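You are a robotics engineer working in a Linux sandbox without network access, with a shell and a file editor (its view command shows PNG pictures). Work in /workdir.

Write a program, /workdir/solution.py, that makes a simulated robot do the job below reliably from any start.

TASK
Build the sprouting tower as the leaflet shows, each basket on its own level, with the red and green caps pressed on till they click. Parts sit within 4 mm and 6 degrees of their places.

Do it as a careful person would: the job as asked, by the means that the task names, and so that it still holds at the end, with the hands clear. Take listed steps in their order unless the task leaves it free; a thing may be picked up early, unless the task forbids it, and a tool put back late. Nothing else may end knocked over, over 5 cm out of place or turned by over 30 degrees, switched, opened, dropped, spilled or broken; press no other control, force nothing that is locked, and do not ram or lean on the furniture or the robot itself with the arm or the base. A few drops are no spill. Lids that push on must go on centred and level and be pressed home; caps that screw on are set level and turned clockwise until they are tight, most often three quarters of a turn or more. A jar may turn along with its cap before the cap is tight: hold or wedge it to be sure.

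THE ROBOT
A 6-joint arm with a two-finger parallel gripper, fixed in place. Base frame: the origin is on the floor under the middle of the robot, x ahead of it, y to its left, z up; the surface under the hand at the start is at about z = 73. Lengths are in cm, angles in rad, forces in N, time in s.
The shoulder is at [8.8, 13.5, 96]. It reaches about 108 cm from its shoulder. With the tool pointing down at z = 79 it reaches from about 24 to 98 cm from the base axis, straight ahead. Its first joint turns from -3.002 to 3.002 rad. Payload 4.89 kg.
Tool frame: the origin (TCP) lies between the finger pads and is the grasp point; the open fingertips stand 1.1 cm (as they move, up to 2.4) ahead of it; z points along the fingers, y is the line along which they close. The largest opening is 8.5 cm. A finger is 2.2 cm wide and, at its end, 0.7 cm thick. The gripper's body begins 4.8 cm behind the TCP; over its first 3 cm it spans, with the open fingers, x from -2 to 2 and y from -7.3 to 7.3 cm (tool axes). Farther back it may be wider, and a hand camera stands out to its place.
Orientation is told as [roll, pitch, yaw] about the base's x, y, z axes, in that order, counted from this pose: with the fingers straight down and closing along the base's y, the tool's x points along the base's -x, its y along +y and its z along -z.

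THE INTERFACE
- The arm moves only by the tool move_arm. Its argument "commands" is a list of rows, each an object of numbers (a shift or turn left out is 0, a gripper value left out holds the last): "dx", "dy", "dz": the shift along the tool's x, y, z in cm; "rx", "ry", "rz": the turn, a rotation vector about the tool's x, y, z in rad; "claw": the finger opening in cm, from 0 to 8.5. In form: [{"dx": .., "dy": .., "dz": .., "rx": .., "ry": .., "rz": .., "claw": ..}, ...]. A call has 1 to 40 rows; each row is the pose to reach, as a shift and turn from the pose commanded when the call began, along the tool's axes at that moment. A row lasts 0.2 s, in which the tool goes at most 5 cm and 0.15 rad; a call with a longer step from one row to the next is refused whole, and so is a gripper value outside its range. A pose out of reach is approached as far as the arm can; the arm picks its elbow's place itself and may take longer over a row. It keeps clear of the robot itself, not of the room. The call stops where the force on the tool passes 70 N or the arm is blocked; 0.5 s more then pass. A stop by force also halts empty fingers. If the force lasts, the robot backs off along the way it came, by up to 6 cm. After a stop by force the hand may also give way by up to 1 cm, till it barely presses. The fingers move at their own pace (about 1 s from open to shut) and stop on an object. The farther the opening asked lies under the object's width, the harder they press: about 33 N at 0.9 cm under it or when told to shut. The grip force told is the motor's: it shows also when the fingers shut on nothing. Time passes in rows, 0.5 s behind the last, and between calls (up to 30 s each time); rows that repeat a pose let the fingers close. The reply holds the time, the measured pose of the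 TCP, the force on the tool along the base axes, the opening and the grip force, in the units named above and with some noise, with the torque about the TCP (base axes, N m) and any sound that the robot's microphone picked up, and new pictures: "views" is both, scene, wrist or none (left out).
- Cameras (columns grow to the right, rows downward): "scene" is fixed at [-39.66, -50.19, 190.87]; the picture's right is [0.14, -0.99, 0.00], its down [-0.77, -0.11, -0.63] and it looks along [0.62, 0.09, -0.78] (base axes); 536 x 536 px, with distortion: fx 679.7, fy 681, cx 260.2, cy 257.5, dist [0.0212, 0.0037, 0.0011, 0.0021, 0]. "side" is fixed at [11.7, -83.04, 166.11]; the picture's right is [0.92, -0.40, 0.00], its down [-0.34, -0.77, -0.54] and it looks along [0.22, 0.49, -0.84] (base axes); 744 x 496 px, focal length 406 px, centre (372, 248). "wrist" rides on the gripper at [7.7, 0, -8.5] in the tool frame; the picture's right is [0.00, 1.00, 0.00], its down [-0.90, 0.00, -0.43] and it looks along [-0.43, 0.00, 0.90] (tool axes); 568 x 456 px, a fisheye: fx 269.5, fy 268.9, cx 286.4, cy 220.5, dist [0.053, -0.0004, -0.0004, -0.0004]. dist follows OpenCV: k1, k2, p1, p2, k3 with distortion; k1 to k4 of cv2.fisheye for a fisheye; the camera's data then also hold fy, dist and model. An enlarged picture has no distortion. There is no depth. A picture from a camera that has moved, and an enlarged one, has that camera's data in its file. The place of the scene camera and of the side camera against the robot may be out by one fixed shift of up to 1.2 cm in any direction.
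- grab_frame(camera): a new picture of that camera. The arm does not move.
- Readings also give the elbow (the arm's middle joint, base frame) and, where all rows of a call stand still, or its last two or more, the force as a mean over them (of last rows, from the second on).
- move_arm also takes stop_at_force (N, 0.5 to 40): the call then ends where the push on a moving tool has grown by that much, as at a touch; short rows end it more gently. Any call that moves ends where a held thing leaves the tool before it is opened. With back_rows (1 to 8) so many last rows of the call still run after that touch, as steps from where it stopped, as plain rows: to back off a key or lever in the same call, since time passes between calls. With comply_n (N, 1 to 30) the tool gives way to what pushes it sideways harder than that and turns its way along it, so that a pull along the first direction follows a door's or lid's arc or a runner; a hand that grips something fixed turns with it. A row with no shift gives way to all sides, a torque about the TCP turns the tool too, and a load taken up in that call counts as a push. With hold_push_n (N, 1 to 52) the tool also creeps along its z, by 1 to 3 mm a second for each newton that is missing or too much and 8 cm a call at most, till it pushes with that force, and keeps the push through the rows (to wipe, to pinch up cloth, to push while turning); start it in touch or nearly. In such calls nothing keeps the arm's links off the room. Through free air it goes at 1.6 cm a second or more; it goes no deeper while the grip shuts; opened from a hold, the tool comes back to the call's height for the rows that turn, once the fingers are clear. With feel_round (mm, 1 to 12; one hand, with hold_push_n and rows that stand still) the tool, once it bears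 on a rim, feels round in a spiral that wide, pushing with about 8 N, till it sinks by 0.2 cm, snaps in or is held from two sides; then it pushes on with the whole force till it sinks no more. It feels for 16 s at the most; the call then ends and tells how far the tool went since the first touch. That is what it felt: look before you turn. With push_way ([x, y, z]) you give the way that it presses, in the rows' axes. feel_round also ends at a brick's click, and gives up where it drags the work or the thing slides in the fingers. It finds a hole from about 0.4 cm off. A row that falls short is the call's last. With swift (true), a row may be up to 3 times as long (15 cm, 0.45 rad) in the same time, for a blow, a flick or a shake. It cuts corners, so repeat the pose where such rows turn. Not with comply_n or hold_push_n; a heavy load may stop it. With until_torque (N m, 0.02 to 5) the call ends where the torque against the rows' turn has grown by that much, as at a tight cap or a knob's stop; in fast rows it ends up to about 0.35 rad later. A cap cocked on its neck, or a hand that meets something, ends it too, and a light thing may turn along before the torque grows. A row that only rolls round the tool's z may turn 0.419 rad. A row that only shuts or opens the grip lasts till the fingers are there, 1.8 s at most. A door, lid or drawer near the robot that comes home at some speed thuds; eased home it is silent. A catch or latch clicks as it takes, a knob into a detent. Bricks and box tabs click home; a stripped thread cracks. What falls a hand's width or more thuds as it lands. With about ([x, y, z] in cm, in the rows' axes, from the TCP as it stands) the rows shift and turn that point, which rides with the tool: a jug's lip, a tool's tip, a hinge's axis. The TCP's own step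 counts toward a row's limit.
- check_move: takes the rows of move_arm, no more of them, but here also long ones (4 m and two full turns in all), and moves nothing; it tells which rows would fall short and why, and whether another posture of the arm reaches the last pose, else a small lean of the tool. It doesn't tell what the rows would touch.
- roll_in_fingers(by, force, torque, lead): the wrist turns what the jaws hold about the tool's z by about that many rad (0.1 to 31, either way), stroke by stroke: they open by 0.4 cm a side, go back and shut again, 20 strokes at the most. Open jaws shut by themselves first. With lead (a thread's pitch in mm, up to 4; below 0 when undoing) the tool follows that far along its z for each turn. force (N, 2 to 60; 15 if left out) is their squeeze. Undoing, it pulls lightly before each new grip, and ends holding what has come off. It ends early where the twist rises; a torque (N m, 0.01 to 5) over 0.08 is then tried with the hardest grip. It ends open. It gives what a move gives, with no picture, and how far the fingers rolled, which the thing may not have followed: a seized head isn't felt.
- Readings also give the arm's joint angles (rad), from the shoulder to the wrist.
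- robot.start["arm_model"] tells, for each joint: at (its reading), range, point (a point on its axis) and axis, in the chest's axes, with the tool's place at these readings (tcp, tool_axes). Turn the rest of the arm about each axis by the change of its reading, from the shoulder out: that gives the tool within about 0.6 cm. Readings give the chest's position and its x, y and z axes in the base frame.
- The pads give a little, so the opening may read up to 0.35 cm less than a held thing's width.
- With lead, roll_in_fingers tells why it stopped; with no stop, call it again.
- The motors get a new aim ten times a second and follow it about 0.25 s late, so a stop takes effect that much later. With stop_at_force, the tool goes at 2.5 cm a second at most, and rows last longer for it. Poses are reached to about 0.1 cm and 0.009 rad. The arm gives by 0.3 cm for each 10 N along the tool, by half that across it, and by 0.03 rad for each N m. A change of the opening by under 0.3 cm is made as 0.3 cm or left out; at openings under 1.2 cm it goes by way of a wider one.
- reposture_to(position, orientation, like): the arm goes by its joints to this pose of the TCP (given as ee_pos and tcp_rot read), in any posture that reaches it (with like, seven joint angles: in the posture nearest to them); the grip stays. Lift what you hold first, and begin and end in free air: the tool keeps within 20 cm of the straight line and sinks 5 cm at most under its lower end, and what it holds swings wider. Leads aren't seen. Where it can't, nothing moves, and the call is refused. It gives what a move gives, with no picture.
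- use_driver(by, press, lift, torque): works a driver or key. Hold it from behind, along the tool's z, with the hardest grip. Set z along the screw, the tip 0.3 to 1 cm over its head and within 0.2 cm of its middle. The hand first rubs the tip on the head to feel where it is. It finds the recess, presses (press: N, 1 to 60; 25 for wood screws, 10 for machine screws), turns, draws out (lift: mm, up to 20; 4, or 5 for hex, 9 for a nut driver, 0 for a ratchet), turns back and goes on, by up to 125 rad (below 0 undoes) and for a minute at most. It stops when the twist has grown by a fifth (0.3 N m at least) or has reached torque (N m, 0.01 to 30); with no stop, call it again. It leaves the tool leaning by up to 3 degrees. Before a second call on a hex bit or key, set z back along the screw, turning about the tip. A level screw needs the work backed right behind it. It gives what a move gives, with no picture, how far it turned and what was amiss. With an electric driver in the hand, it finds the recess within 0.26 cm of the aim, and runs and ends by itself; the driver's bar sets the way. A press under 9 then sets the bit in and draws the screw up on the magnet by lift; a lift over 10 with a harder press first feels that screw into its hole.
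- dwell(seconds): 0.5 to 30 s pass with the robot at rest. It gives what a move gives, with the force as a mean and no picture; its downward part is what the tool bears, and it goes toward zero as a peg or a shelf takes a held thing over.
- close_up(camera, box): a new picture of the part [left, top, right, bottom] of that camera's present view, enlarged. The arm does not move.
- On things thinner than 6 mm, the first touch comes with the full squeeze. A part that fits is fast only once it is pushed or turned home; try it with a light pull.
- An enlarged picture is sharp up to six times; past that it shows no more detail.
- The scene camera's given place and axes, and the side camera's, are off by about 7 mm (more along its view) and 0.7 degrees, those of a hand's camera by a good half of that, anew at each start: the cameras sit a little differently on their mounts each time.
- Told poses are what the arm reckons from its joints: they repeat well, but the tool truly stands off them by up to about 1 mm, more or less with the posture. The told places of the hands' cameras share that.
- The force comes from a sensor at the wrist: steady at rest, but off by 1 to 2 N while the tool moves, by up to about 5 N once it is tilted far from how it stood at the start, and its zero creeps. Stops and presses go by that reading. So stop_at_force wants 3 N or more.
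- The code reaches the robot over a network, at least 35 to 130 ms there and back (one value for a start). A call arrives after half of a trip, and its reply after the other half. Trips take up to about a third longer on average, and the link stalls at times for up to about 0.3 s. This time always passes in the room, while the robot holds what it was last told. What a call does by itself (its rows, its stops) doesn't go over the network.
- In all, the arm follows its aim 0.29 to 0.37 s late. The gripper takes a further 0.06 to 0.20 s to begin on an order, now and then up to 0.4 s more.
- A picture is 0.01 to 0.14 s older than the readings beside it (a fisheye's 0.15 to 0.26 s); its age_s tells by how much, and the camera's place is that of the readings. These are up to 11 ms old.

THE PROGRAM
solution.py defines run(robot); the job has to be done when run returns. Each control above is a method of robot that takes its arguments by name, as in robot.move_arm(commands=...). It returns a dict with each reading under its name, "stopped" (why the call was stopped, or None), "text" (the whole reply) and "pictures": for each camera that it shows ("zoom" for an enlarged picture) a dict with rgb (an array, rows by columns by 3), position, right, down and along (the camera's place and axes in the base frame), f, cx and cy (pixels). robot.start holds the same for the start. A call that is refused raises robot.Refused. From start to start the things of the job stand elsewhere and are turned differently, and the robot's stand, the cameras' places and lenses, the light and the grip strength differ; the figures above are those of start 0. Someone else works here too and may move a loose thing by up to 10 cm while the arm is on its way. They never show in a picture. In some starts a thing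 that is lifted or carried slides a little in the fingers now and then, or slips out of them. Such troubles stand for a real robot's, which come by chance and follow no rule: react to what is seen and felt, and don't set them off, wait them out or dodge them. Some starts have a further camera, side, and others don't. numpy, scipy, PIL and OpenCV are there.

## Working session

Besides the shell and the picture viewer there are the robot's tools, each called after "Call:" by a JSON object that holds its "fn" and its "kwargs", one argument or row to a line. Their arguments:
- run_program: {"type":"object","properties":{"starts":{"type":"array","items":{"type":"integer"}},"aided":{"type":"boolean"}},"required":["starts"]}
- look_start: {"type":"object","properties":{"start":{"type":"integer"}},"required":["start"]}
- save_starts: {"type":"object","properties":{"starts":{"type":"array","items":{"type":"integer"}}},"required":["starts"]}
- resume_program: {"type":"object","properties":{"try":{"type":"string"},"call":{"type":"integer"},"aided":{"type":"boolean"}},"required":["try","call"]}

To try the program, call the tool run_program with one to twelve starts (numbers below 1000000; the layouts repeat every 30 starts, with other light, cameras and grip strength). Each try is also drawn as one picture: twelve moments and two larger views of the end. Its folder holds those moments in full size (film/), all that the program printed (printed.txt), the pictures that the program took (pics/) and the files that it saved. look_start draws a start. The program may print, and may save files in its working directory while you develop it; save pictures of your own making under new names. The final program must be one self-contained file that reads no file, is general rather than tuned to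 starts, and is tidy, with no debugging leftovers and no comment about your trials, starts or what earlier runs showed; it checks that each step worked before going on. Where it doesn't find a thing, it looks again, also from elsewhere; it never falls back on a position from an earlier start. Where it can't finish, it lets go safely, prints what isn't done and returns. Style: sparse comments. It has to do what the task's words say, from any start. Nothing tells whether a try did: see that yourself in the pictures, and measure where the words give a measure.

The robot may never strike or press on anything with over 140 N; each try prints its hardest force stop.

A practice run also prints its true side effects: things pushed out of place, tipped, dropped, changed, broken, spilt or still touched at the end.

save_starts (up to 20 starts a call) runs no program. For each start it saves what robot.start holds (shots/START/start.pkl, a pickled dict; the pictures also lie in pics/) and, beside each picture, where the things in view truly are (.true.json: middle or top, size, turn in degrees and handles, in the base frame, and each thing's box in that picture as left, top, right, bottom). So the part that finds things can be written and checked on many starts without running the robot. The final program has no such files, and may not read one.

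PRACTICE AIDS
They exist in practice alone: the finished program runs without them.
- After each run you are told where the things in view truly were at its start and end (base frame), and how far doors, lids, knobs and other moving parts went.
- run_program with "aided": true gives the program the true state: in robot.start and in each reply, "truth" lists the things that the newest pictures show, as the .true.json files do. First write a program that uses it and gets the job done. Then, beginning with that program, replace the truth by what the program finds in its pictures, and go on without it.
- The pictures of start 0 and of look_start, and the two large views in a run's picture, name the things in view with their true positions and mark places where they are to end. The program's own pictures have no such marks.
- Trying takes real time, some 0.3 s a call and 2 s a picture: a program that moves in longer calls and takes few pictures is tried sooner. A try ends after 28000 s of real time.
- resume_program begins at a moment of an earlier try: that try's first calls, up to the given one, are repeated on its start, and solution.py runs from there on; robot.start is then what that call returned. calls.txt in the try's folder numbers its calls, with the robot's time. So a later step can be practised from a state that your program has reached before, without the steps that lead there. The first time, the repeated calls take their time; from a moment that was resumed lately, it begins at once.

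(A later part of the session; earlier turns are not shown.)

View /workdir/tmp/a.png

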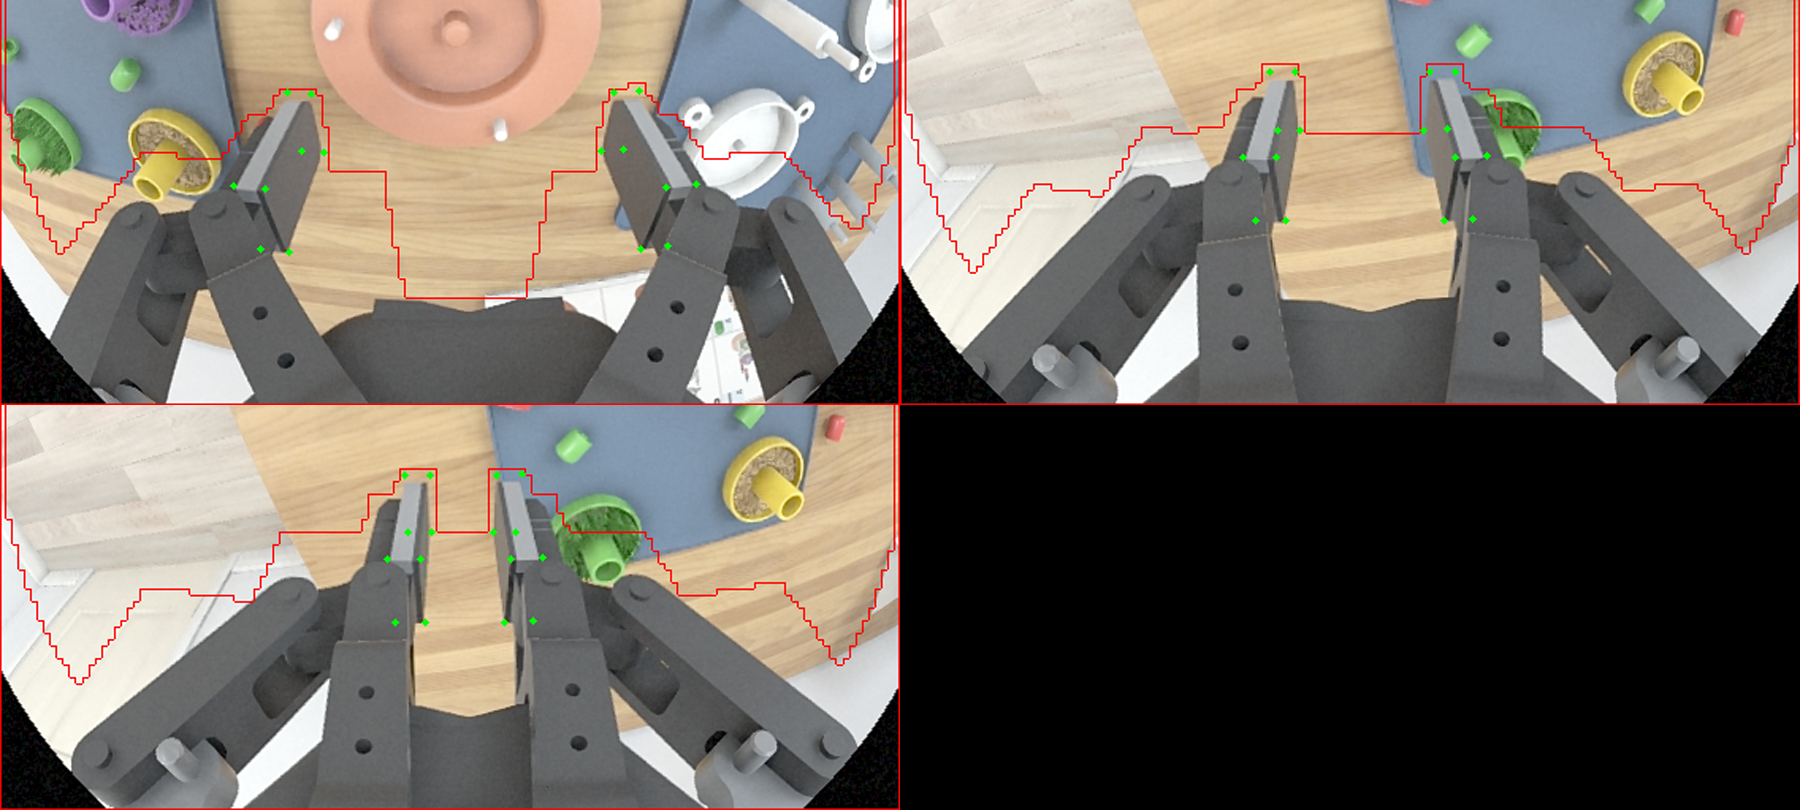

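```bash
cd /workdir && ls -la . src runs && cat src/a_geom.py src/b_parts.py
```

```text
.:
total 88
drwxr-xr-x  8 agent agent 4096 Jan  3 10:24 .
drwxr-xr-x 22 root  root  4096 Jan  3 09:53 ..
-rw-r--r--  1 agent agent 1257 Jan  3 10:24 col.py
-rw-r--r--  1 agent agent 1059 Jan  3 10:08 ex1.py
-rw-r--r--  1 agent agent 2198 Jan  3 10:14 ex2.py
-rw-r--r--  1 agent agent 1020 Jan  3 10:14 m1.py
-rw-r--r--  1 agent agent 3807 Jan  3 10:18 m2.py
-rw-r--r--  1 agent agent 3092 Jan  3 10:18 m3.py
-rw-r--r--  1 agent agent  642 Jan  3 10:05 mont.py
drwxr-xr-x  2 agent agent 4096 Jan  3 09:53 pics
-rw-r--r--  1 agent agent 5806 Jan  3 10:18 proto.py
drwxr-xr-x  5 agent agent 4096 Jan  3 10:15 runs
drwxr-xr-x 22 agent agent 4096 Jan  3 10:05 shots
-rw-r--r--  1 agent agent 4166 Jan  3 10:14 solution.py
drwxr-xr-x  2 agent agent 4096 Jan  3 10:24 src
drwxr-xr-x  3 agent agent 4096 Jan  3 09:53 start0
drwxr-xr-x  2 agent agent 4096 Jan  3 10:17 tmp
-rw-r--r--  1 agent agent  613 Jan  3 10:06 tr.py
-rw-r--r--  1 agent agent 1127 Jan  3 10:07 tr2.py
-rw-r--r--  1 agent agent 1968 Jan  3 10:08 xlib.py

runs:
total 20
drwxr-xr-x 5 agent agent 4096 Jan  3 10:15 .
drwxr-xr-x 8 agent agent 4096 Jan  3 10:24 ..
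drwxr-xr-x 4 agent agent 4096 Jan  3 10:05 002_start0
drwxr-xr-x 4 agent agent 4096 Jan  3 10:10 003_start0
drwxr-xr-x 4 agent agent 4096 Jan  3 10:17 004_start0

src:
total 36
drwxr-xr-x 2 agent agent  4096 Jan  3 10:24 .
drwxr-xr-x 8 agent agent  4096 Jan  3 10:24 ..
-rw-r--r-- 1 agent agent  2364 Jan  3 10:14 a_geom.py
-rw-r--r-- 1 agent agent  6124 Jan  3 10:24 b_parts.py
-rw-r--r-- 1 agent agent 14548 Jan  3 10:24 c_vision.py
"""Builds the sprouting tower. Lengths are in cm, angles in rad, forces in N."""
import itertools

import cv2
import numpy as np
from scipy import ndimage
from scipy.spatial.transform import Rotation

UP = np.array([0.0, 0.0, 1.0])
DOWN = np.diag([-1.0, 1.0, -1.0])


# ---------------------------------------------------------------- poses

def turn(vector):
    return Rotation.from_rotvec(vector).as_matrix()


def turn_of(matrix):
    return Rotation.from_matrix(matrix).as_rotvec()


def unit(v):
    v = np.asarray(v, float)
    return v / np.maximum(np.linalg.norm(v, axis=-1, keepdims=True), 1e-9)


def wrap(angle, period=2 * np.pi):
    return (angle + period / 2) % period - period / 2


def heading(angle):
    return np.array([np.cos(angle), np.sin(angle), 0.0])


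def bearing(v):
    return float(np.arctan2(v[1], v[0]))


def apart(a, b):
    return float(np.hypot(a[0] - b[0], a[1] - b[1]))


def swing(a, b):
    """The shortest turn that takes direction a to direction b."""
    axis = np.cross(a, b)
    return turn(unit(axis) * np.arctan2(np.linalg.norm(axis), np.dot(a, b)))


def hand_axes(yaw, tilt=0.0):
    """Tool axes; a tilt above 0 points the fingers along the yaw and lowers the camera."""
    return turn(UP * yaw) @ turn([0, -tilt, 0]) @ DOWN


class Pose:
    def __init__(self, p=(0, 0, 0), R=None):
        self.p = np.array(p, float)
        self.R = np.eye(3) if R is None else R

    def __matmul__(self, other):
        return Pose(self.p + self.R @ other.p, self.R @ other.R)

    def __call__(self, points):
        return np.asarray(points, float) @ self.R.T + self.p

    def local(self, points):
        return (np.asarray(points, float) - self.p) @ self.R

    def inverse(self):
        return Pose(-self.R.T @ self.p, self.R.T)

    def shifted(self, by):
        return Pose(self.p + by, self.R)

    def raised(self, by):
        return Pose(self.p + UP * by, self.R)

    def nudged(self, twist):
        """Shifted and turned along its own axes."""
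        return self @ Pose(twist[:3], turn(twist[3:]))

    @property
    def axis(self):
        return self.R[:, 2]

    @property
    def lean(self):
        return float(np.arccos(np.clip(self.R[2, 2], -1, 1)))

    @property
    def yaw(self):
        return bearing(self.R[:, 0])


def upright(x, y, z, yaw=0.0):
    return Pose((x, y, z), turn(UP * yaw))


# ---------------------------------------------------------------- the kit

TABLE = 73.0
TRAY_FLOOR = TABLE + 0.5
TRAY_RIM = TABLE + 0.9
POST_CIRCLE = 7.1
CORNERS = [POST_CIRCLE * heading(k * 2 * np.pi / 3) for k in range(3)]
BASE_TOP, BASE_WELL, PIN_TOP, BOSS_TOP = 3.1, 1.4, 4.7, 3.4
DISH_FLOOR, DISH_WALL, EAR_TOP, SIPHON_TOP = 0.35, 5.41, 1.0, 1.8
PEG = 2.4


class Kind:
    """A part as turned profiles (x, y, [(radius, height), ...]) over its foot.

    width is what the fingers close on, nip the height of their tips, folds its symmetry
    (0 if round), and veils are profiles that hide edges but have none themselves.
    """

    def __init__(self, name, colour, lathes, width=0.0, nip=0.0, folds=0, veils=()):
        self.name, self.colour, self.width, self.nip, self.folds = name, colour, width, nip, folds
        self.lathes = [(x, y, np.array(profile, float)) for x, y, profile in lathes]
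        self.faces = np.array([(x, y, *a, *b) for x, y, profile in [*lathes, *veils]
                               for a, b in zip(profile, profile[1:])], float)
        self.height = self.faces[:, 5].max()
        self.radius = self.lathes[0][2][:, 0].max()
        self.slender = self.radius < 1.5
        rings = [(x, y, z0 + (z1 - z0) * s, r0 + (r1 - r0) * s) for x, y, r0, z0, r1, z1 in self.faces
                 for s in np.linspace(0, 1, int(abs(z1 - z0)) + 2) if z1 > z0]
        self.rings = np.unique(np.round(rings, 3), axis=0)
        self.skin = np.array([(x, y, z) + r * heading(a) for x, y, z, r in self.rings
                              for a in np.linspace(0, 2 * np.pi, int(6 + 3 * r), endpoint=False)])


def peg(x, y, foot, top):
    return x, y, [(0, foot), (0.4, foot), (0.4, top - 0.12), (0.29, top), (0, top)]


def post_kind(name, colour, length):
    top = length + PEG
    profile = [(0, 0), (0.9, 0), (0.9, length), (0.4, length), (0.4, top - 0.13), (0.28, top), (0, top)]
    return Kind(name, colour, [(0, 0, profile)], width=1.8, nip=length - 3.2)


def cap_kind(colour, r):
    profile = [(0, 0), (r, 0), (r, 2.1), (r - 0.31, 2.4), (0, 2.4)]
    return Kind(colour + " cap", colour, [(0, 0, profile)], width=2 * r, nip=0.9)


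def basket_kind(colour, growth):
    bowl = [(1.16, 0), (4.15, 0), (4.41, 0.2), (4.41, 1.78), (4.14, 1.78), (4.14, 0.5), (1.5, 0.5),
            (1.5, 5.6), (1.16, 5.6), (1.16, 0)]
    sprouts = [(4.1, 0.5), (4.1, growth), (1.5, growth)]
    return Kind(colour + " basket", colour, [(0, 0, bowl)], width=3.0, nip=4.0, veils=[(0, 0, sprouts)])


BASE = Kind("base", "clay", [
    (0, 0, [(0, 0), (8.4, 0), (8.8, 0.47), (8.77, BASE_TOP), (5.43, BASE_TOP), (5.25, 2.88),
            (5.25, BASE_WELL), (0.9, BASE_WELL), (0.9, 3.15), (0.65, BOSS_TOP), (0, BOSS_TOP)]),
    *[peg(x, y, BASE_TOP, PIN_TOP) for x, y, _ in CORNERS]], folds=3)
DISH = Kind("dish", "white", [
    (0, 0, [(0, 0), (5.55, 0), (5.6, 0.05), (5.59, 2.2), (5.36, 2.2), (5.22, 2.06), (5.22, DISH_FLOOR),
            (0.49, DISH_FLOOR), (0.49, 1.66), (0.36, SIPHON_TOP), (0, SIPHON_TOP)]),
    *[(x, y, [(0.47, 0.02), (1.19, 0.02), (1.19, EAR_TOP), (0.47, EAR_TOP), (0.47, 0.02)])
      for x, y, _ in CORNERS]], width=0.38, nip=0.75, folds=3,
    veils=[(0.82 * x, 0.82 * y, [(0, -0.01), (0.75, -0.01), (0.75, 1.01), (0, 1.01)]) for x, y, _ in CORNERS])
DOME = Kind("dome", "clear", [
    (0, 0, [(0, 0), (5.11, 0), (5.11, 4.9), (3.98, 6.36), (0.93, 6.45), (1.2, 7.96), (0.86, 8.4), (0, 8.4)])],
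    width=2.4, nip=6.85)
LONG_POST = post_kind("long post", "white", 8.8)
SHORT_POST = post_kind("short post", "grey", 6.6)
RED_CAP = cap_kind("red", 0.9)
GREEN_CAP = cap_kind("green", 1.0)
GREEN_BASKET = basket_kind("green", 3.7)
PURPLE_BASKET = basket_kind("purple", 2.7)
YELLOW_BASKET = basket_kind("yellow", 1.1)
KIT = {BASE: 1, DISH: 2, GREEN_BASKET: 1, PURPLE_BASKET: 1, YELLOW_BASKET: 1, DOME: 1,
       LONG_POST: 3, SHORT_POST: 3, RED_CAP: 2, GREEN_CAP: 3}


class Part:
    def __init__(self, kind, pose):
        self.kind, self.pose = kind, pose

    @property
    def middle(self):
        return self.pose(UP * self.kind.height / 2)

    @property
    def skin(self):
        return self.pose(self.kind.skin)

    def columns(self):
        """Upright cylinders (x, y, top, radius) that cover the part."""
        rings = self.kind.rings
        centres = self.pose(rings[:, :3])
        centres[:, 2] += rings[:, 3] * np.sin(self.pose.lean)
        return np.column_stack([centres, rings[:, 3]])


# ---------------------------------------------------------------- the hand

def fingertip(opening):
    """How far the fingertips stand ahead of the TCP."""
    return float(np.sqrt(5.75 ** 2 - (opening / 2 - 0.57) ** 2) - 3.3)


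def finger_boxes(opening):
    """Boxes (low corner, high corner) round the fingers and their links, in the tool frame."""
    tip, y = fingertip(opening), opening / 2
    side = [(1.1, y, y + 0.75, tip - 3.75, tip),
            (0.8, y + 0.75, y + 1.45, tip - 3.75, tip - 0.9),
            (1.4, y + 0.1, y + 3.1, tip - 5.8, tip - 3.5),
            (2.0, max(y - 2.6, 0), y + 1.4, -7.0, tip - 4.1),
            (1.5, y, 6.3 + y / 4, -9.5, tip - 5.8)]
    boxes = [((-x, lo, back), (x, hi, front)) for x, y0, y1, back, front in side
             for lo, hi in ((y0, y1), (-y1, -y0))]
    return np.array(boxes + [((-3.3, -3.9, -14.0), (3.3, 3.9, -6.2))])


def hand_balls(opening):
    """Balls (x, y, z, radius) that outline the hand with its camera, in the tool frame."""
    balls = []
    for low, high in finger_boxes(opening)[:-1]:
        step = 0.6 if high[2] > 0 else 1.4
        across = [np.linspace(low[i], high[i], int((high[i] - low[i]) / step) + 2) for i in (0, 1)]
        balls += [(x, y, high[2], 0.0) for x in across[0] for y in across[1]]
        balls += [(x, y, z, 0.0) for x in (low[0], high[0]) for y in (low[1], high[1])
                  for z in np.arange(low[2], high[2], 0.9)]
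    balls += [(x, y, -7.6, 1.5) for x in (-2, 2) for y in (-2.5, 0, 2.5)]
    balls += [(0, 0, z, 4.3) for z in (-11, -14, -17, -20)]
    balls += [(8.3, 0, -9.6, 2.3), (6.3, 0, -11.2, 1.6), (4.5, 0, -12.3, 1.6)]
    return np.array(balls)
```

```bash
cd /workdir && cat src/c_vision.py && cat xlib.py && cat col.py && cat mont.py
```

```text
# ---------------------------------------------------------------- vision

# Limits of log(red / green) and log(blue / green), and the least brightness.
COLOURS = {
    "white": (-0.20, 0.25, -0.30, 0.20, 70),
    "grey": (-0.22, 0.18, -0.18, 0.20, 35),
    "clear": (-0.28, 0.25, -0.40, 0.24, 50),
    "clay": (0.36, 0.95, -0.70, -0.08, 35),
    "red": (0.80, 4.00, -0.45, 0.50, 35),
    "green": (-2.00, -0.20, -3.00, -0.35, 20),
    "purple": (0.25, 2.00, 0.40, 3.00, 20),
    "yellow": (-0.05, 0.42, -4.00, -1.00, 40),
    "blue": (-0.75, -0.10, 0.10, 0.65, 12),
    "wood": (0.10, 0.48, -1.10, -0.27, 25),
}
BINS = 8
STRIDE = 4


class View:
    """A picture of the hand camera, with the hand's pose and opening at that time."""

    def __init__(self, picture, mount, hand, opening):
        u, _, vt = np.linalg.svd(np.column_stack([picture[k] for k in ("right", "down", "along")]))
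        self.told = Pose(picture["position"], u @ vt)
        self.pose = self.told @ mount
        self.hand, self.opening = hand, opening
        self.focal = np.array([picture["f"], picture.get("fy", picture["f"])])
        self.centre = np.array([picture["cx"], picture["cy"]]) - 0.5
        self.fisheye = np.asarray(picture["dist"]) if picture.get("model") == "fisheye" else None
        self.image = cv2.GaussianBlur(picture["rgb"].astype(np.float32), (0, 0), 0.7)
        self.size = np.array(self.image.shape[1::-1])
        self.maps = {}

    def bend(self, angle):
        return 1 + sum(k * angle ** (2 * i + 2) for i, k in enumerate(self.fisheye))

    def pixels(self, points):
        q = self.pose.local(points)
        if self.fisheye is None:
            flat = q[..., :2] / np.maximum(q[..., 2:], 0.01)
        else:
            r = np.hypot(q[..., :1], q[..., 1:2]) + 1e-9
            angle = np.minimum(np.arctan2(r, q[..., 2:]), 1.5)
            flat = q[..., :2] * (angle * self.bend(angle) / r)
        return flat * self.focal + self.centre

    def rays(self, pixels):
        flat = (pixels - self.centre) / self.focal
        if self.fisheye is None:
            return unit(np.concatenate([flat, np.ones_like(flat[..., :1])], -1)) @ self.pose.R.T
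        angle = bent = np.linalg.norm(flat, axis=-1, keepdims=True)
        for _ in range(6):
            angle = bent / self.bend(angle)
        return np.concatenate([unit(flat) * np.sin(angle), np.cos(angle)], -1) @ self.pose.R.T

    def scale(self, point):
        """Pixels for each cm at that point."""
        return self.focal[0] / np.linalg.norm(point - self.pose.p)

    def read(self, layer, pixels, *front):
        u, v = np.moveaxis(np.clip(np.rint(pixels), 0, self.size - 1).astype(int), -1, 0)
        return layer[(*front, v, u)]

    def sees(self, points, pixels):
        """Which points lie in the picture and not behind the hand."""
        if "free" not in self.maps:
            grid = np.stack(np.meshgrid(*[np.arange(0, n, STRIDE) + STRIDE / 2 - 0.5 for n in self.size]), -1)
            rays = self.rays(grid)
            free = hand_depth(self.hand.local(self.pose.p), rays @ self.hand.R, self.opening)
            free[rays @ self.pose.axis < np.cos(1.02)] = 0
            free = cv2.erode(free.astype(np.float32), np.ones((3, 3)))
            free = np.kron(free, np.ones((STRIDE, STRIDE)))[:self.size[1], :self.size[0]]
            free[:4] = free[-4:] = free[:, :4] = free[:, -4:] = 0
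            self.maps["free"] = free
        return np.linalg.norm(points - self.pose.p, axis=-1) < self.read(self.maps["free"], pixels)

    def colour(self, name):
        """How well each pixel has that colour, from 0 to 1."""
        if name not in self.maps:
            r, g, b = np.moveaxis(np.log(self.image + 6), -1, 0)
            r0, r1, b0, b1, least = COLOURS[name]
            inside = np.minimum.reduce([r - g - r0, r1 - r + g, b - g - b0, b1 - b + g])
            self.maps[name] = np.clip(0.5 + inside / 0.08, 0, 1) * (self.image.max(-1) > least)
        return self.maps[name]

    def edges(self, slack):
        """For each direction, how clear an edge across it lies within so many pixels."""
        if 0 not in self.maps:
            gx, gy = (cv2.Sobel(self.image, -1, *d, scale=1 / 8) for d in ((1, 0), (0, 1)))
            xx, xy, yy = (cv2.GaussianBlur((a * b).sum(-1), (0, 0), 0.8) for a, b in ((gx, gx), (gx, gy), (gy, gy)))
            angles = np.arange(BINS, dtype=np.float32) * np.float32(np.pi / BINS)
            power = [np.sqrt(np.abs(c * c * xx + 2 * c * s * xy + s * s * yy))
                     for c, s in zip(np.cos(angles), np.sin(angles))]
            self.maps[0] = np.array([np.clip((power[k] - 1.4 * power[k - BINS // 2] - 0.7) / 5, 0, 1)
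                                     for k in range(BINS)])
        if slack not in self.maps:
            disc = cv2.getStructuringElement(cv2.MORPH_ELLIPSE, (2 * slack + 1,) * 2)
            self.maps[slack] = np.array([cv2.blur(cv2.dilate(m, disc), (slack | 1,) * 2) for m in self.maps[0]])
        return self.maps[slack]

    def nearest_edge(self, pixels, normals, span):
        """The offset along each normal to the likeliest edge, and that edge's contrast."""
        steps = np.arange(-span - 1, span + 1.01, 0.5)
        line = pixels[:, None] + steps[:, None] * normals[:, None]
        side = normals[:, None, ::-1] * (1.2, -1.2)
        profile = sum(cv2.remap(self.image, (line + k * side).astype(np.float32), None, cv2.INTER_LINEAR,
                                borderMode=cv2.BORDER_REPLICATE) for k in (-1, 0, 1)) / 3
        slope = np.linalg.norm(profile[:, 2:] - profile[:, :-2], axis=-1)
        before, here, after, steps = slope[:, :-2], slope[:, 1:-1], slope[:, 2:], steps[2:-2]
        merit = (here > before) * (here >= after) * np.sqrt(here) * np.exp(-(steps / span) ** 2)
        best = np.arange(len(merit)), merit.argmax(1)
        curve = np.minimum(before[best] - 2 * here[best] + after[best], -1e-6)
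        offset = steps[best[1]] + np.clip(0.25 * (before[best] - after[best]) / curve, -0.5, 0.5)
        return offset, here[best] * (merit[best] > 0)


def hand_depth(eye, rays, opening):
    """How far rays from the eye run before they meet the hand, all in the tool frame."""
    depth = np.full(rays.shape[:-1], 1e3)
    for low, high in finger_boxes(opening):
        a, b = (low - eye) / (rays + 1e-9), (high - eye) / (rays + 1e-9)
        enter, leave = np.minimum(a, b).max(-1), np.maximum(a, b).min(-1)
        depth = np.where((enter < leave) & (enter > 0), np.minimum(depth, enter), depth)
    return depth


def hides(part, points, eye):
    """Which points the part hides from the eye."""
    x, y, r0, z0, r1, z1 = part.kind.faces.T
    start = part.pose.local(points)
    dx, dy, dz = (part.pose.local(eye) - start).T[..., None]
    ox, oy, oz = start[:, :1] - x, start[:, 1:2] - y, start[:, 2:] - z0
    rise = z1 - z0
    flat = np.abs(rise) < 1e-6
    slope = (r1 - r0) / np.where(flat, 1, rise)
    with np.errstate(all="ignore"):
        t = -oz / dz
        r = np.hypot(ox + t * dx, oy + t * dy)
        hit = flat & (t > 0) & (t < 1) & ((r - r0) * (r - r1) < 0)
        r = r0 + slope * oz
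        a, b = dx * dx + dy * dy - (slope * dz) ** 2, ox * dx + oy * dy - r * slope * dz
        root = np.sqrt(b * b - a * (ox * ox + oy * oy - r * r))
        for t in ((-b - root) / a, (-b + root) / a):
            z = oz + t * dz
            hit |= ~flat & (t > 0) & (t < 1) & (z * (z - rise) < 0)
    return hit.any(1)


def lathe_edges(profile, eye, step):
    """Rows (point, tangent, outward, is outline) on the edges of a turned profile seen from the eye."""
    run = np.diff(profile, axis=0)
    normal = unit(run[:, ::-1] * (1, -1))
    far, towards = max(np.hypot(*eye[:2]), 1e-6), bearing(eye)
    rows = []

    def add(r, z, angle, out, along, outline):
        c, s, one = np.cos(angle), np.sin(angle), np.ones_like(angle)
        tangent = (-s, c, 0 * c) if along is None else (along[0] * c, along[0] * s, along[1] * one)
        rows.append(np.column_stack([r * c, r * s, z * one, *tangent, out[0] * c, out[0] * s, out[1] * one,
                                     outline * one]))

    for j, (r, z) in enumerate(profile[:-1]):
        if j and run[j - 1] @ normal[j] > 0:
            angle = np.linspace(0, 2 * np.pi, int(np.clip(2 * np.pi * r / step, 20, 90)), endpoint=False)
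            a, b = ((far * np.cos(angle - towards) - r) * n[0] + (eye[2] - z) * n[1] > 0 for n in normal[j - 1:j + 1])
            keep = (a != b) | (a & b & (normal[j - 1] @ normal[j] < 0.2))
            add(r, z, angle[keep], unit(normal[j - 1] + normal[j]), None, (a != b)[keep])
        count = min(int(np.hypot(*run[j]) / step), 30)
        if normal[j, 0] > 0.3 and count:
            cosine = (r + run[j, 0] / run[j, 1] * (eye[2] - z)) / far
            s = (np.arange(count) + 0.5) / count
            for sign in (-1, 1) if abs(cosine) < 1 else ():
                add(r + s * run[j, 0], z + s * run[j, 1], np.full(count, towards + sign * np.arccos(cosine)),
                    normal[j], unit(run[j]), 1)
    return np.vstack(rows)


def visible_edges(part, view, others=(), spacing=4.0):
    """Points on the part's unhidden edges, their outward normals in the picture, and which are outline."""
    eye, step = part.pose.local(view.pose.p), spacing / view.scale(part.middle)
    rows = np.vstack([lathe_edges(profile, eye - (x, y, 0), step) + np.r_[x, y, np.zeros(8)]
                      for x, y, profile in part.kind.lathes])
    points, tangent, outward = part.pose(rows[:, :3]), rows[:, 3:6] @ part.pose.R.T, rows[:, 6:9] @ part.pose.R.T
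    keep = ~hides(part, points + 0.02 * outward, view.pose.p)
    for other in others:
        if other is not part and keep.any() and apart(other.middle, part.middle) < 25:
            keep[keep] = ~hides(other, (points + 0.02 * outward + 0.06 * unit(view.pose.p - points))[keep], view.pose.p)
    pixels = view.pixels(points)
    normals = unit(view.pixels(points + 0.01 * tangent) - pixels)[:, ::-1] * (1, -1)
    normals *= np.sign(((view.pixels(points + 0.01 * outward) - pixels) * normals).sum(1, keepdims=True) + 1e-12)
    return points[keep], normals[keep], rows[keep, 9] > 0


def agreement(kind, view, points, normals, slack):
    """Sums of edge and colour agreement over the last axis of points, and how many of them are seen."""
    pixels = view.pixels(points)
    seen = view.sees(points, pixels)
    bins = np.rint(np.arctan2(normals[..., 1], normals[..., 0]) * BINS / np.pi).astype(int) % BINS
    colour = view.read(view.colour(kind.colour), pixels - (1.8 + 0.6 * slack) * normals)
    edge = view.read(view.edges(slack), pixels, bins)
    return (edge * (0.35 + 0.65 * colour) * seen).sum(-1), seen.sum(-1)


def support(part, views, others=()):
    """The share of the part's outline that the views bear out, from 0 to 1."""
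    good, count = 0.0, 6.0
    for view in views:
        points, normals, outline = visible_edges(part, view, others)
        a, b = agreement(part.kind, view, points[outline], normals[outline], 1)
        good, count = good + a, count + b
    return good / count


def moved(part, twist, axes):
    """The part shifted, and turned about its middle, along the given axes."""
    R, middle = turn(axes @ twist[3:6]), part.middle
    return Part(part.kind, Pose(middle + axes @ twist[:3] + R @ (part.pose.p - middle), R @ part.pose.R))


def rummage(part, views, spread, axes=np.eye(3), others=()):
    """The best of many poses within the spread (three shifts, three turns) about the part's."""
    rng = np.random.default_rng(0)
    spread = np.array(spread, float)
    lever = np.r_[1, 1, 1, np.full(3, max(part.kind.radius, part.kind.height / 2))]
    while (spread * lever).max() > 0.12:
        twists = rng.uniform(-1, 1, (1500, 6)) * spread
        twists[0] = 0
        turns = Rotation.from_rotvec(twists[:, 3:] @ axes.T).as_matrix()
        good, count = 0.0, 10.0
        for view in views:
            points, normals, outline = visible_edges(part, view, others, spacing=7.0)
            trial = (points[outline] - part.middle) @ turns.transpose(0, 2, 1)
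            trial += (part.middle + twists[:, :3] @ axes.T)[:, None]
            slack = int(np.clip(0.1 * (spread * lever).max() * view.scale(part.middle), 1, 9))
            a, b = agreement(part.kind, view, trial, normals[outline], slack)
            good, count = good + a, count + b
        part = moved(part, twists[np.argmax(good / count)], axes)
        spread *= 0.4
    return part


def fit(part, views, give, axes=np.eye(3), others=(), mount=None):
    """The part drawn onto the edges in the views; give is how freely it may shift and turn.

    With a mount, that and the views' poses are fitted as well.
    """
    free_mount = np.repeat([0.5, 0.01], 3) if mount else np.full(6, 1e-6)
    stiffness = 1 / np.r_[np.maximum(give, 1e-6), free_mount, 0.3] ** 2
    total = np.zeros(13)
    for span in (6, 4, 3, 2, 2):
        rows, misses, weights = [], [], []
        for view in views:
            points, normals, outline = visible_edges(part, view, others)
            pixels = view.pixels(points)
            seen = view.sees(points, pixels)
            if not seen.any():
                continue
            points, normals, outline, pixels = points[seen], normals[seen], outline[seen], pixels[seen]
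            offset, contrast = view.nearest_edge(pixels, normals, span)
            pull = np.column_stack([((view.pixels(points + d) - pixels) * normals).sum(1) * 100 for d in np.eye(3) / 100])
            rows.append(np.column_stack([pull @ axes, np.cross(points - part.middle, pull) @ axes, -pull @ view.pose.R,
                                         -np.cross(points - view.pose.p, pull) @ view.pose.R, outline]))
            misses.append(offset - total[12] * outline)
            weights.append(np.clip((contrast - 2.5) / 12, 0, 1) * np.where(outline, 1, 0.4))
        if not rows:
            break
        rows, misses, weights = np.vstack(rows), np.concatenate(misses), np.concatenate(weights)
        step = np.zeros(13)
        for _ in range(4):
            weighted = rows.T * (weights / (1 + ((misses - rows @ step) * 3 / span) ** 2))
            step = np.linalg.solve(weighted @ rows + np.diag(stiffness), weighted @ misses - stiffness * total)
        total += step
        part = moved(part, step, axes)
        if mount:
            nudged = mount.nudged(step[6:12])
            mount.p, mount.R = nudged.p, nudged.R
            for view in views:
                view.pose = view.told @ mount
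    return part


import numpy as np, pickle
from scipy.spatial.transform import Rotation as Rot
np.set_printoptions(precision=3,suppress=True,linewidth=200)
DOWN=np.diag([-1.,1,-1])
def rv(v): return Rot.from_rotvec(v).as_matrix()
def log(R): return Rot.from_matrix(R).as_rotvec()
def ori(yaw,tilt=0): return rv([0,0,yaw])@rv([0,-tilt,0])@DOWN
class Arm:
    def __init__(s,robot):
        s.robot=robot; s.take(robot.start); s.saved=[]
    def take(s,r):
        s.r=r; s.p=np.array(r['ee_pos']); s.R=Rot.from_euler('xyz',r['tcp_rot']).as_matrix()@DOWN; return r
    def go(s,p,R=None,claw=None,step=4.,astep=.13,hold=1,views='none',**kw):
        R=s.R if R is None else R
        d=s.R.T@(np.array(p,float)-s.p); w=log(s.R.T@R)
        n=int(max(1,np.ceil(np.linalg.norm(d)/step),np.ceil(np.linalg.norm(w)/astep)))
        rows=[]
        for k in list(range(1,n+1))+[n]*hold:
            row=dict(zip(('dx','dy','dz','rx','ry','rz'),map(float,np.r_[d,w]*k/n)))
            if claw is not None: row['claw']=claw
            rows.append(row)
        r=s.take(s.robot.move_arm(commands=rows,views=views,**kw))
        print('go',np.array(p),'err',s.p-p,log(R.T@s.R),'t',r['time'],'F',r['force'],'w',r['width'],r['finger_force'],r['stopped'])
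        return r
    def shot(s,name,boxes=(),full=True):
        o=dict(name=name,p=s.p,R=s.R,q=s.r['joint angles'],zoom=[])
        if full:
            r=s.robot.grab_frame(camera='wrist'); o['pic']=r['pictures']['wrist']; o['truth']=r.get('truth')
        for b in boxes:
            r=s.robot.close_up(camera='wrist',box=[int(x) for x in b]); o['zoom'].append(r['pictures']['zoom'])
        s.saved.append(o); return o
    def dump(s): pickle.dump(s.saved,open('shots.pkl','wb'))
    def look(s,target,dist,yaw,tilt):
        R=ori(yaw,tilt); al=R@np.array([-.4305,0,.9026]); c=np.array(target)-al*dist
        p=c-R@np.array([7.71,0,-8.39])
        s.go([s.p[0],s.p[1],max(s.p[2],p[2],92)]); s.go([p[0],p[1],max(p[2],92)],R); s.go(p,R)
exec(''.join(open('/workdir/src/'+f).read() for f in('a_geom.py','b_parts.py','c_vision.py')))
import pickle
from mont import mont
np.set_printoptions(precision=3,suppress=True,linewidth=200)
S=pickle.load(open('runs/003_start0/shots.pkl','rb'))
M=Pose().nudged(pickle.load(open('tmp/M0.pkl','rb')))
ims=[]
for s,w in [(S[0],8.5),(S[-4],4.),(S[-3],2.)]:
    v=View(s['pic'],M,Pose(s['p'],s['R']),w); v.sees(np.zeros((1,3)),np.zeros((1,2)))
    im=(255*(s['pic']['rgb'][...,::-1]/255.)**.55).astype(np.uint8).copy()
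    m=(v.maps['free']<500).astype(np.uint8); cv2.drawContours(im,cv2.findContours(m,cv2.RETR_LIST,1)[0],-1,(0,0,255),1)
    for lo,hi in finger_boxes(w)[:2]:
        for c in itertools.product(*zip(lo,hi)):
            cv2.circle(im,tuple(int(round(x)) for x in v.pixels(v.hand(np.array(c)))),2,(0,255,0),-1)
    ims.append(im[200:])
mont('tmp/a.png',ims,2,900)
import time
for s in S[:7]:
    out=[]
    for pic in (s['pic'],s['zoom'][0]):
        v=View(pic,M,Pose(s['p'],s['R']),8.5);t=time.time()
        p=rummage(Part(BASE,upright(47,-30.5,73,1.5)),[v],[1,1,0,0,0,1]);t1=time.time()
        p=fit(p,[v],[.3,.3,.2,0,0,.1]);out+=[p.pose.p,round(p.pose.yaw,3),round(support(p,[v]),2),round(t1-t,2),round(time.time()-t1,2)]
    print(*out)
import sys,cv2,numpy as np
def mont(out,files,cols=2,w=None):
    ims=[cv2.imread(f) if isinstance(f,str) else f for f in files]
    if w: ims=[cv2.resize(i,(w,int(i.shape[0]*w/i.shape[1])),interpolation=cv2.INTER_AREA if w<i.shape[1] else cv2.INTER_CUBIC) for i in ims]
    H=max(i.shape[0] for i in ims);W=max(i.shape[1] for i in ims)
    rows=(len(ims)+cols-1)//cols
    M=np.zeros((rows*H,cols*W,3),np.uint8)
    for k,i in enumerate(ims):
        M[k//cols*H:k//cols*H+i.shape[0],k%cols*W:k%cols*W+i.shape[1]]=i
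    cv2.imwrite(out,M)
if __name__=='__main__':
    mont(sys.argv[1],sys.argv[4:],int(sys.argv[2]),int(sys.argv[3]) or None)
```

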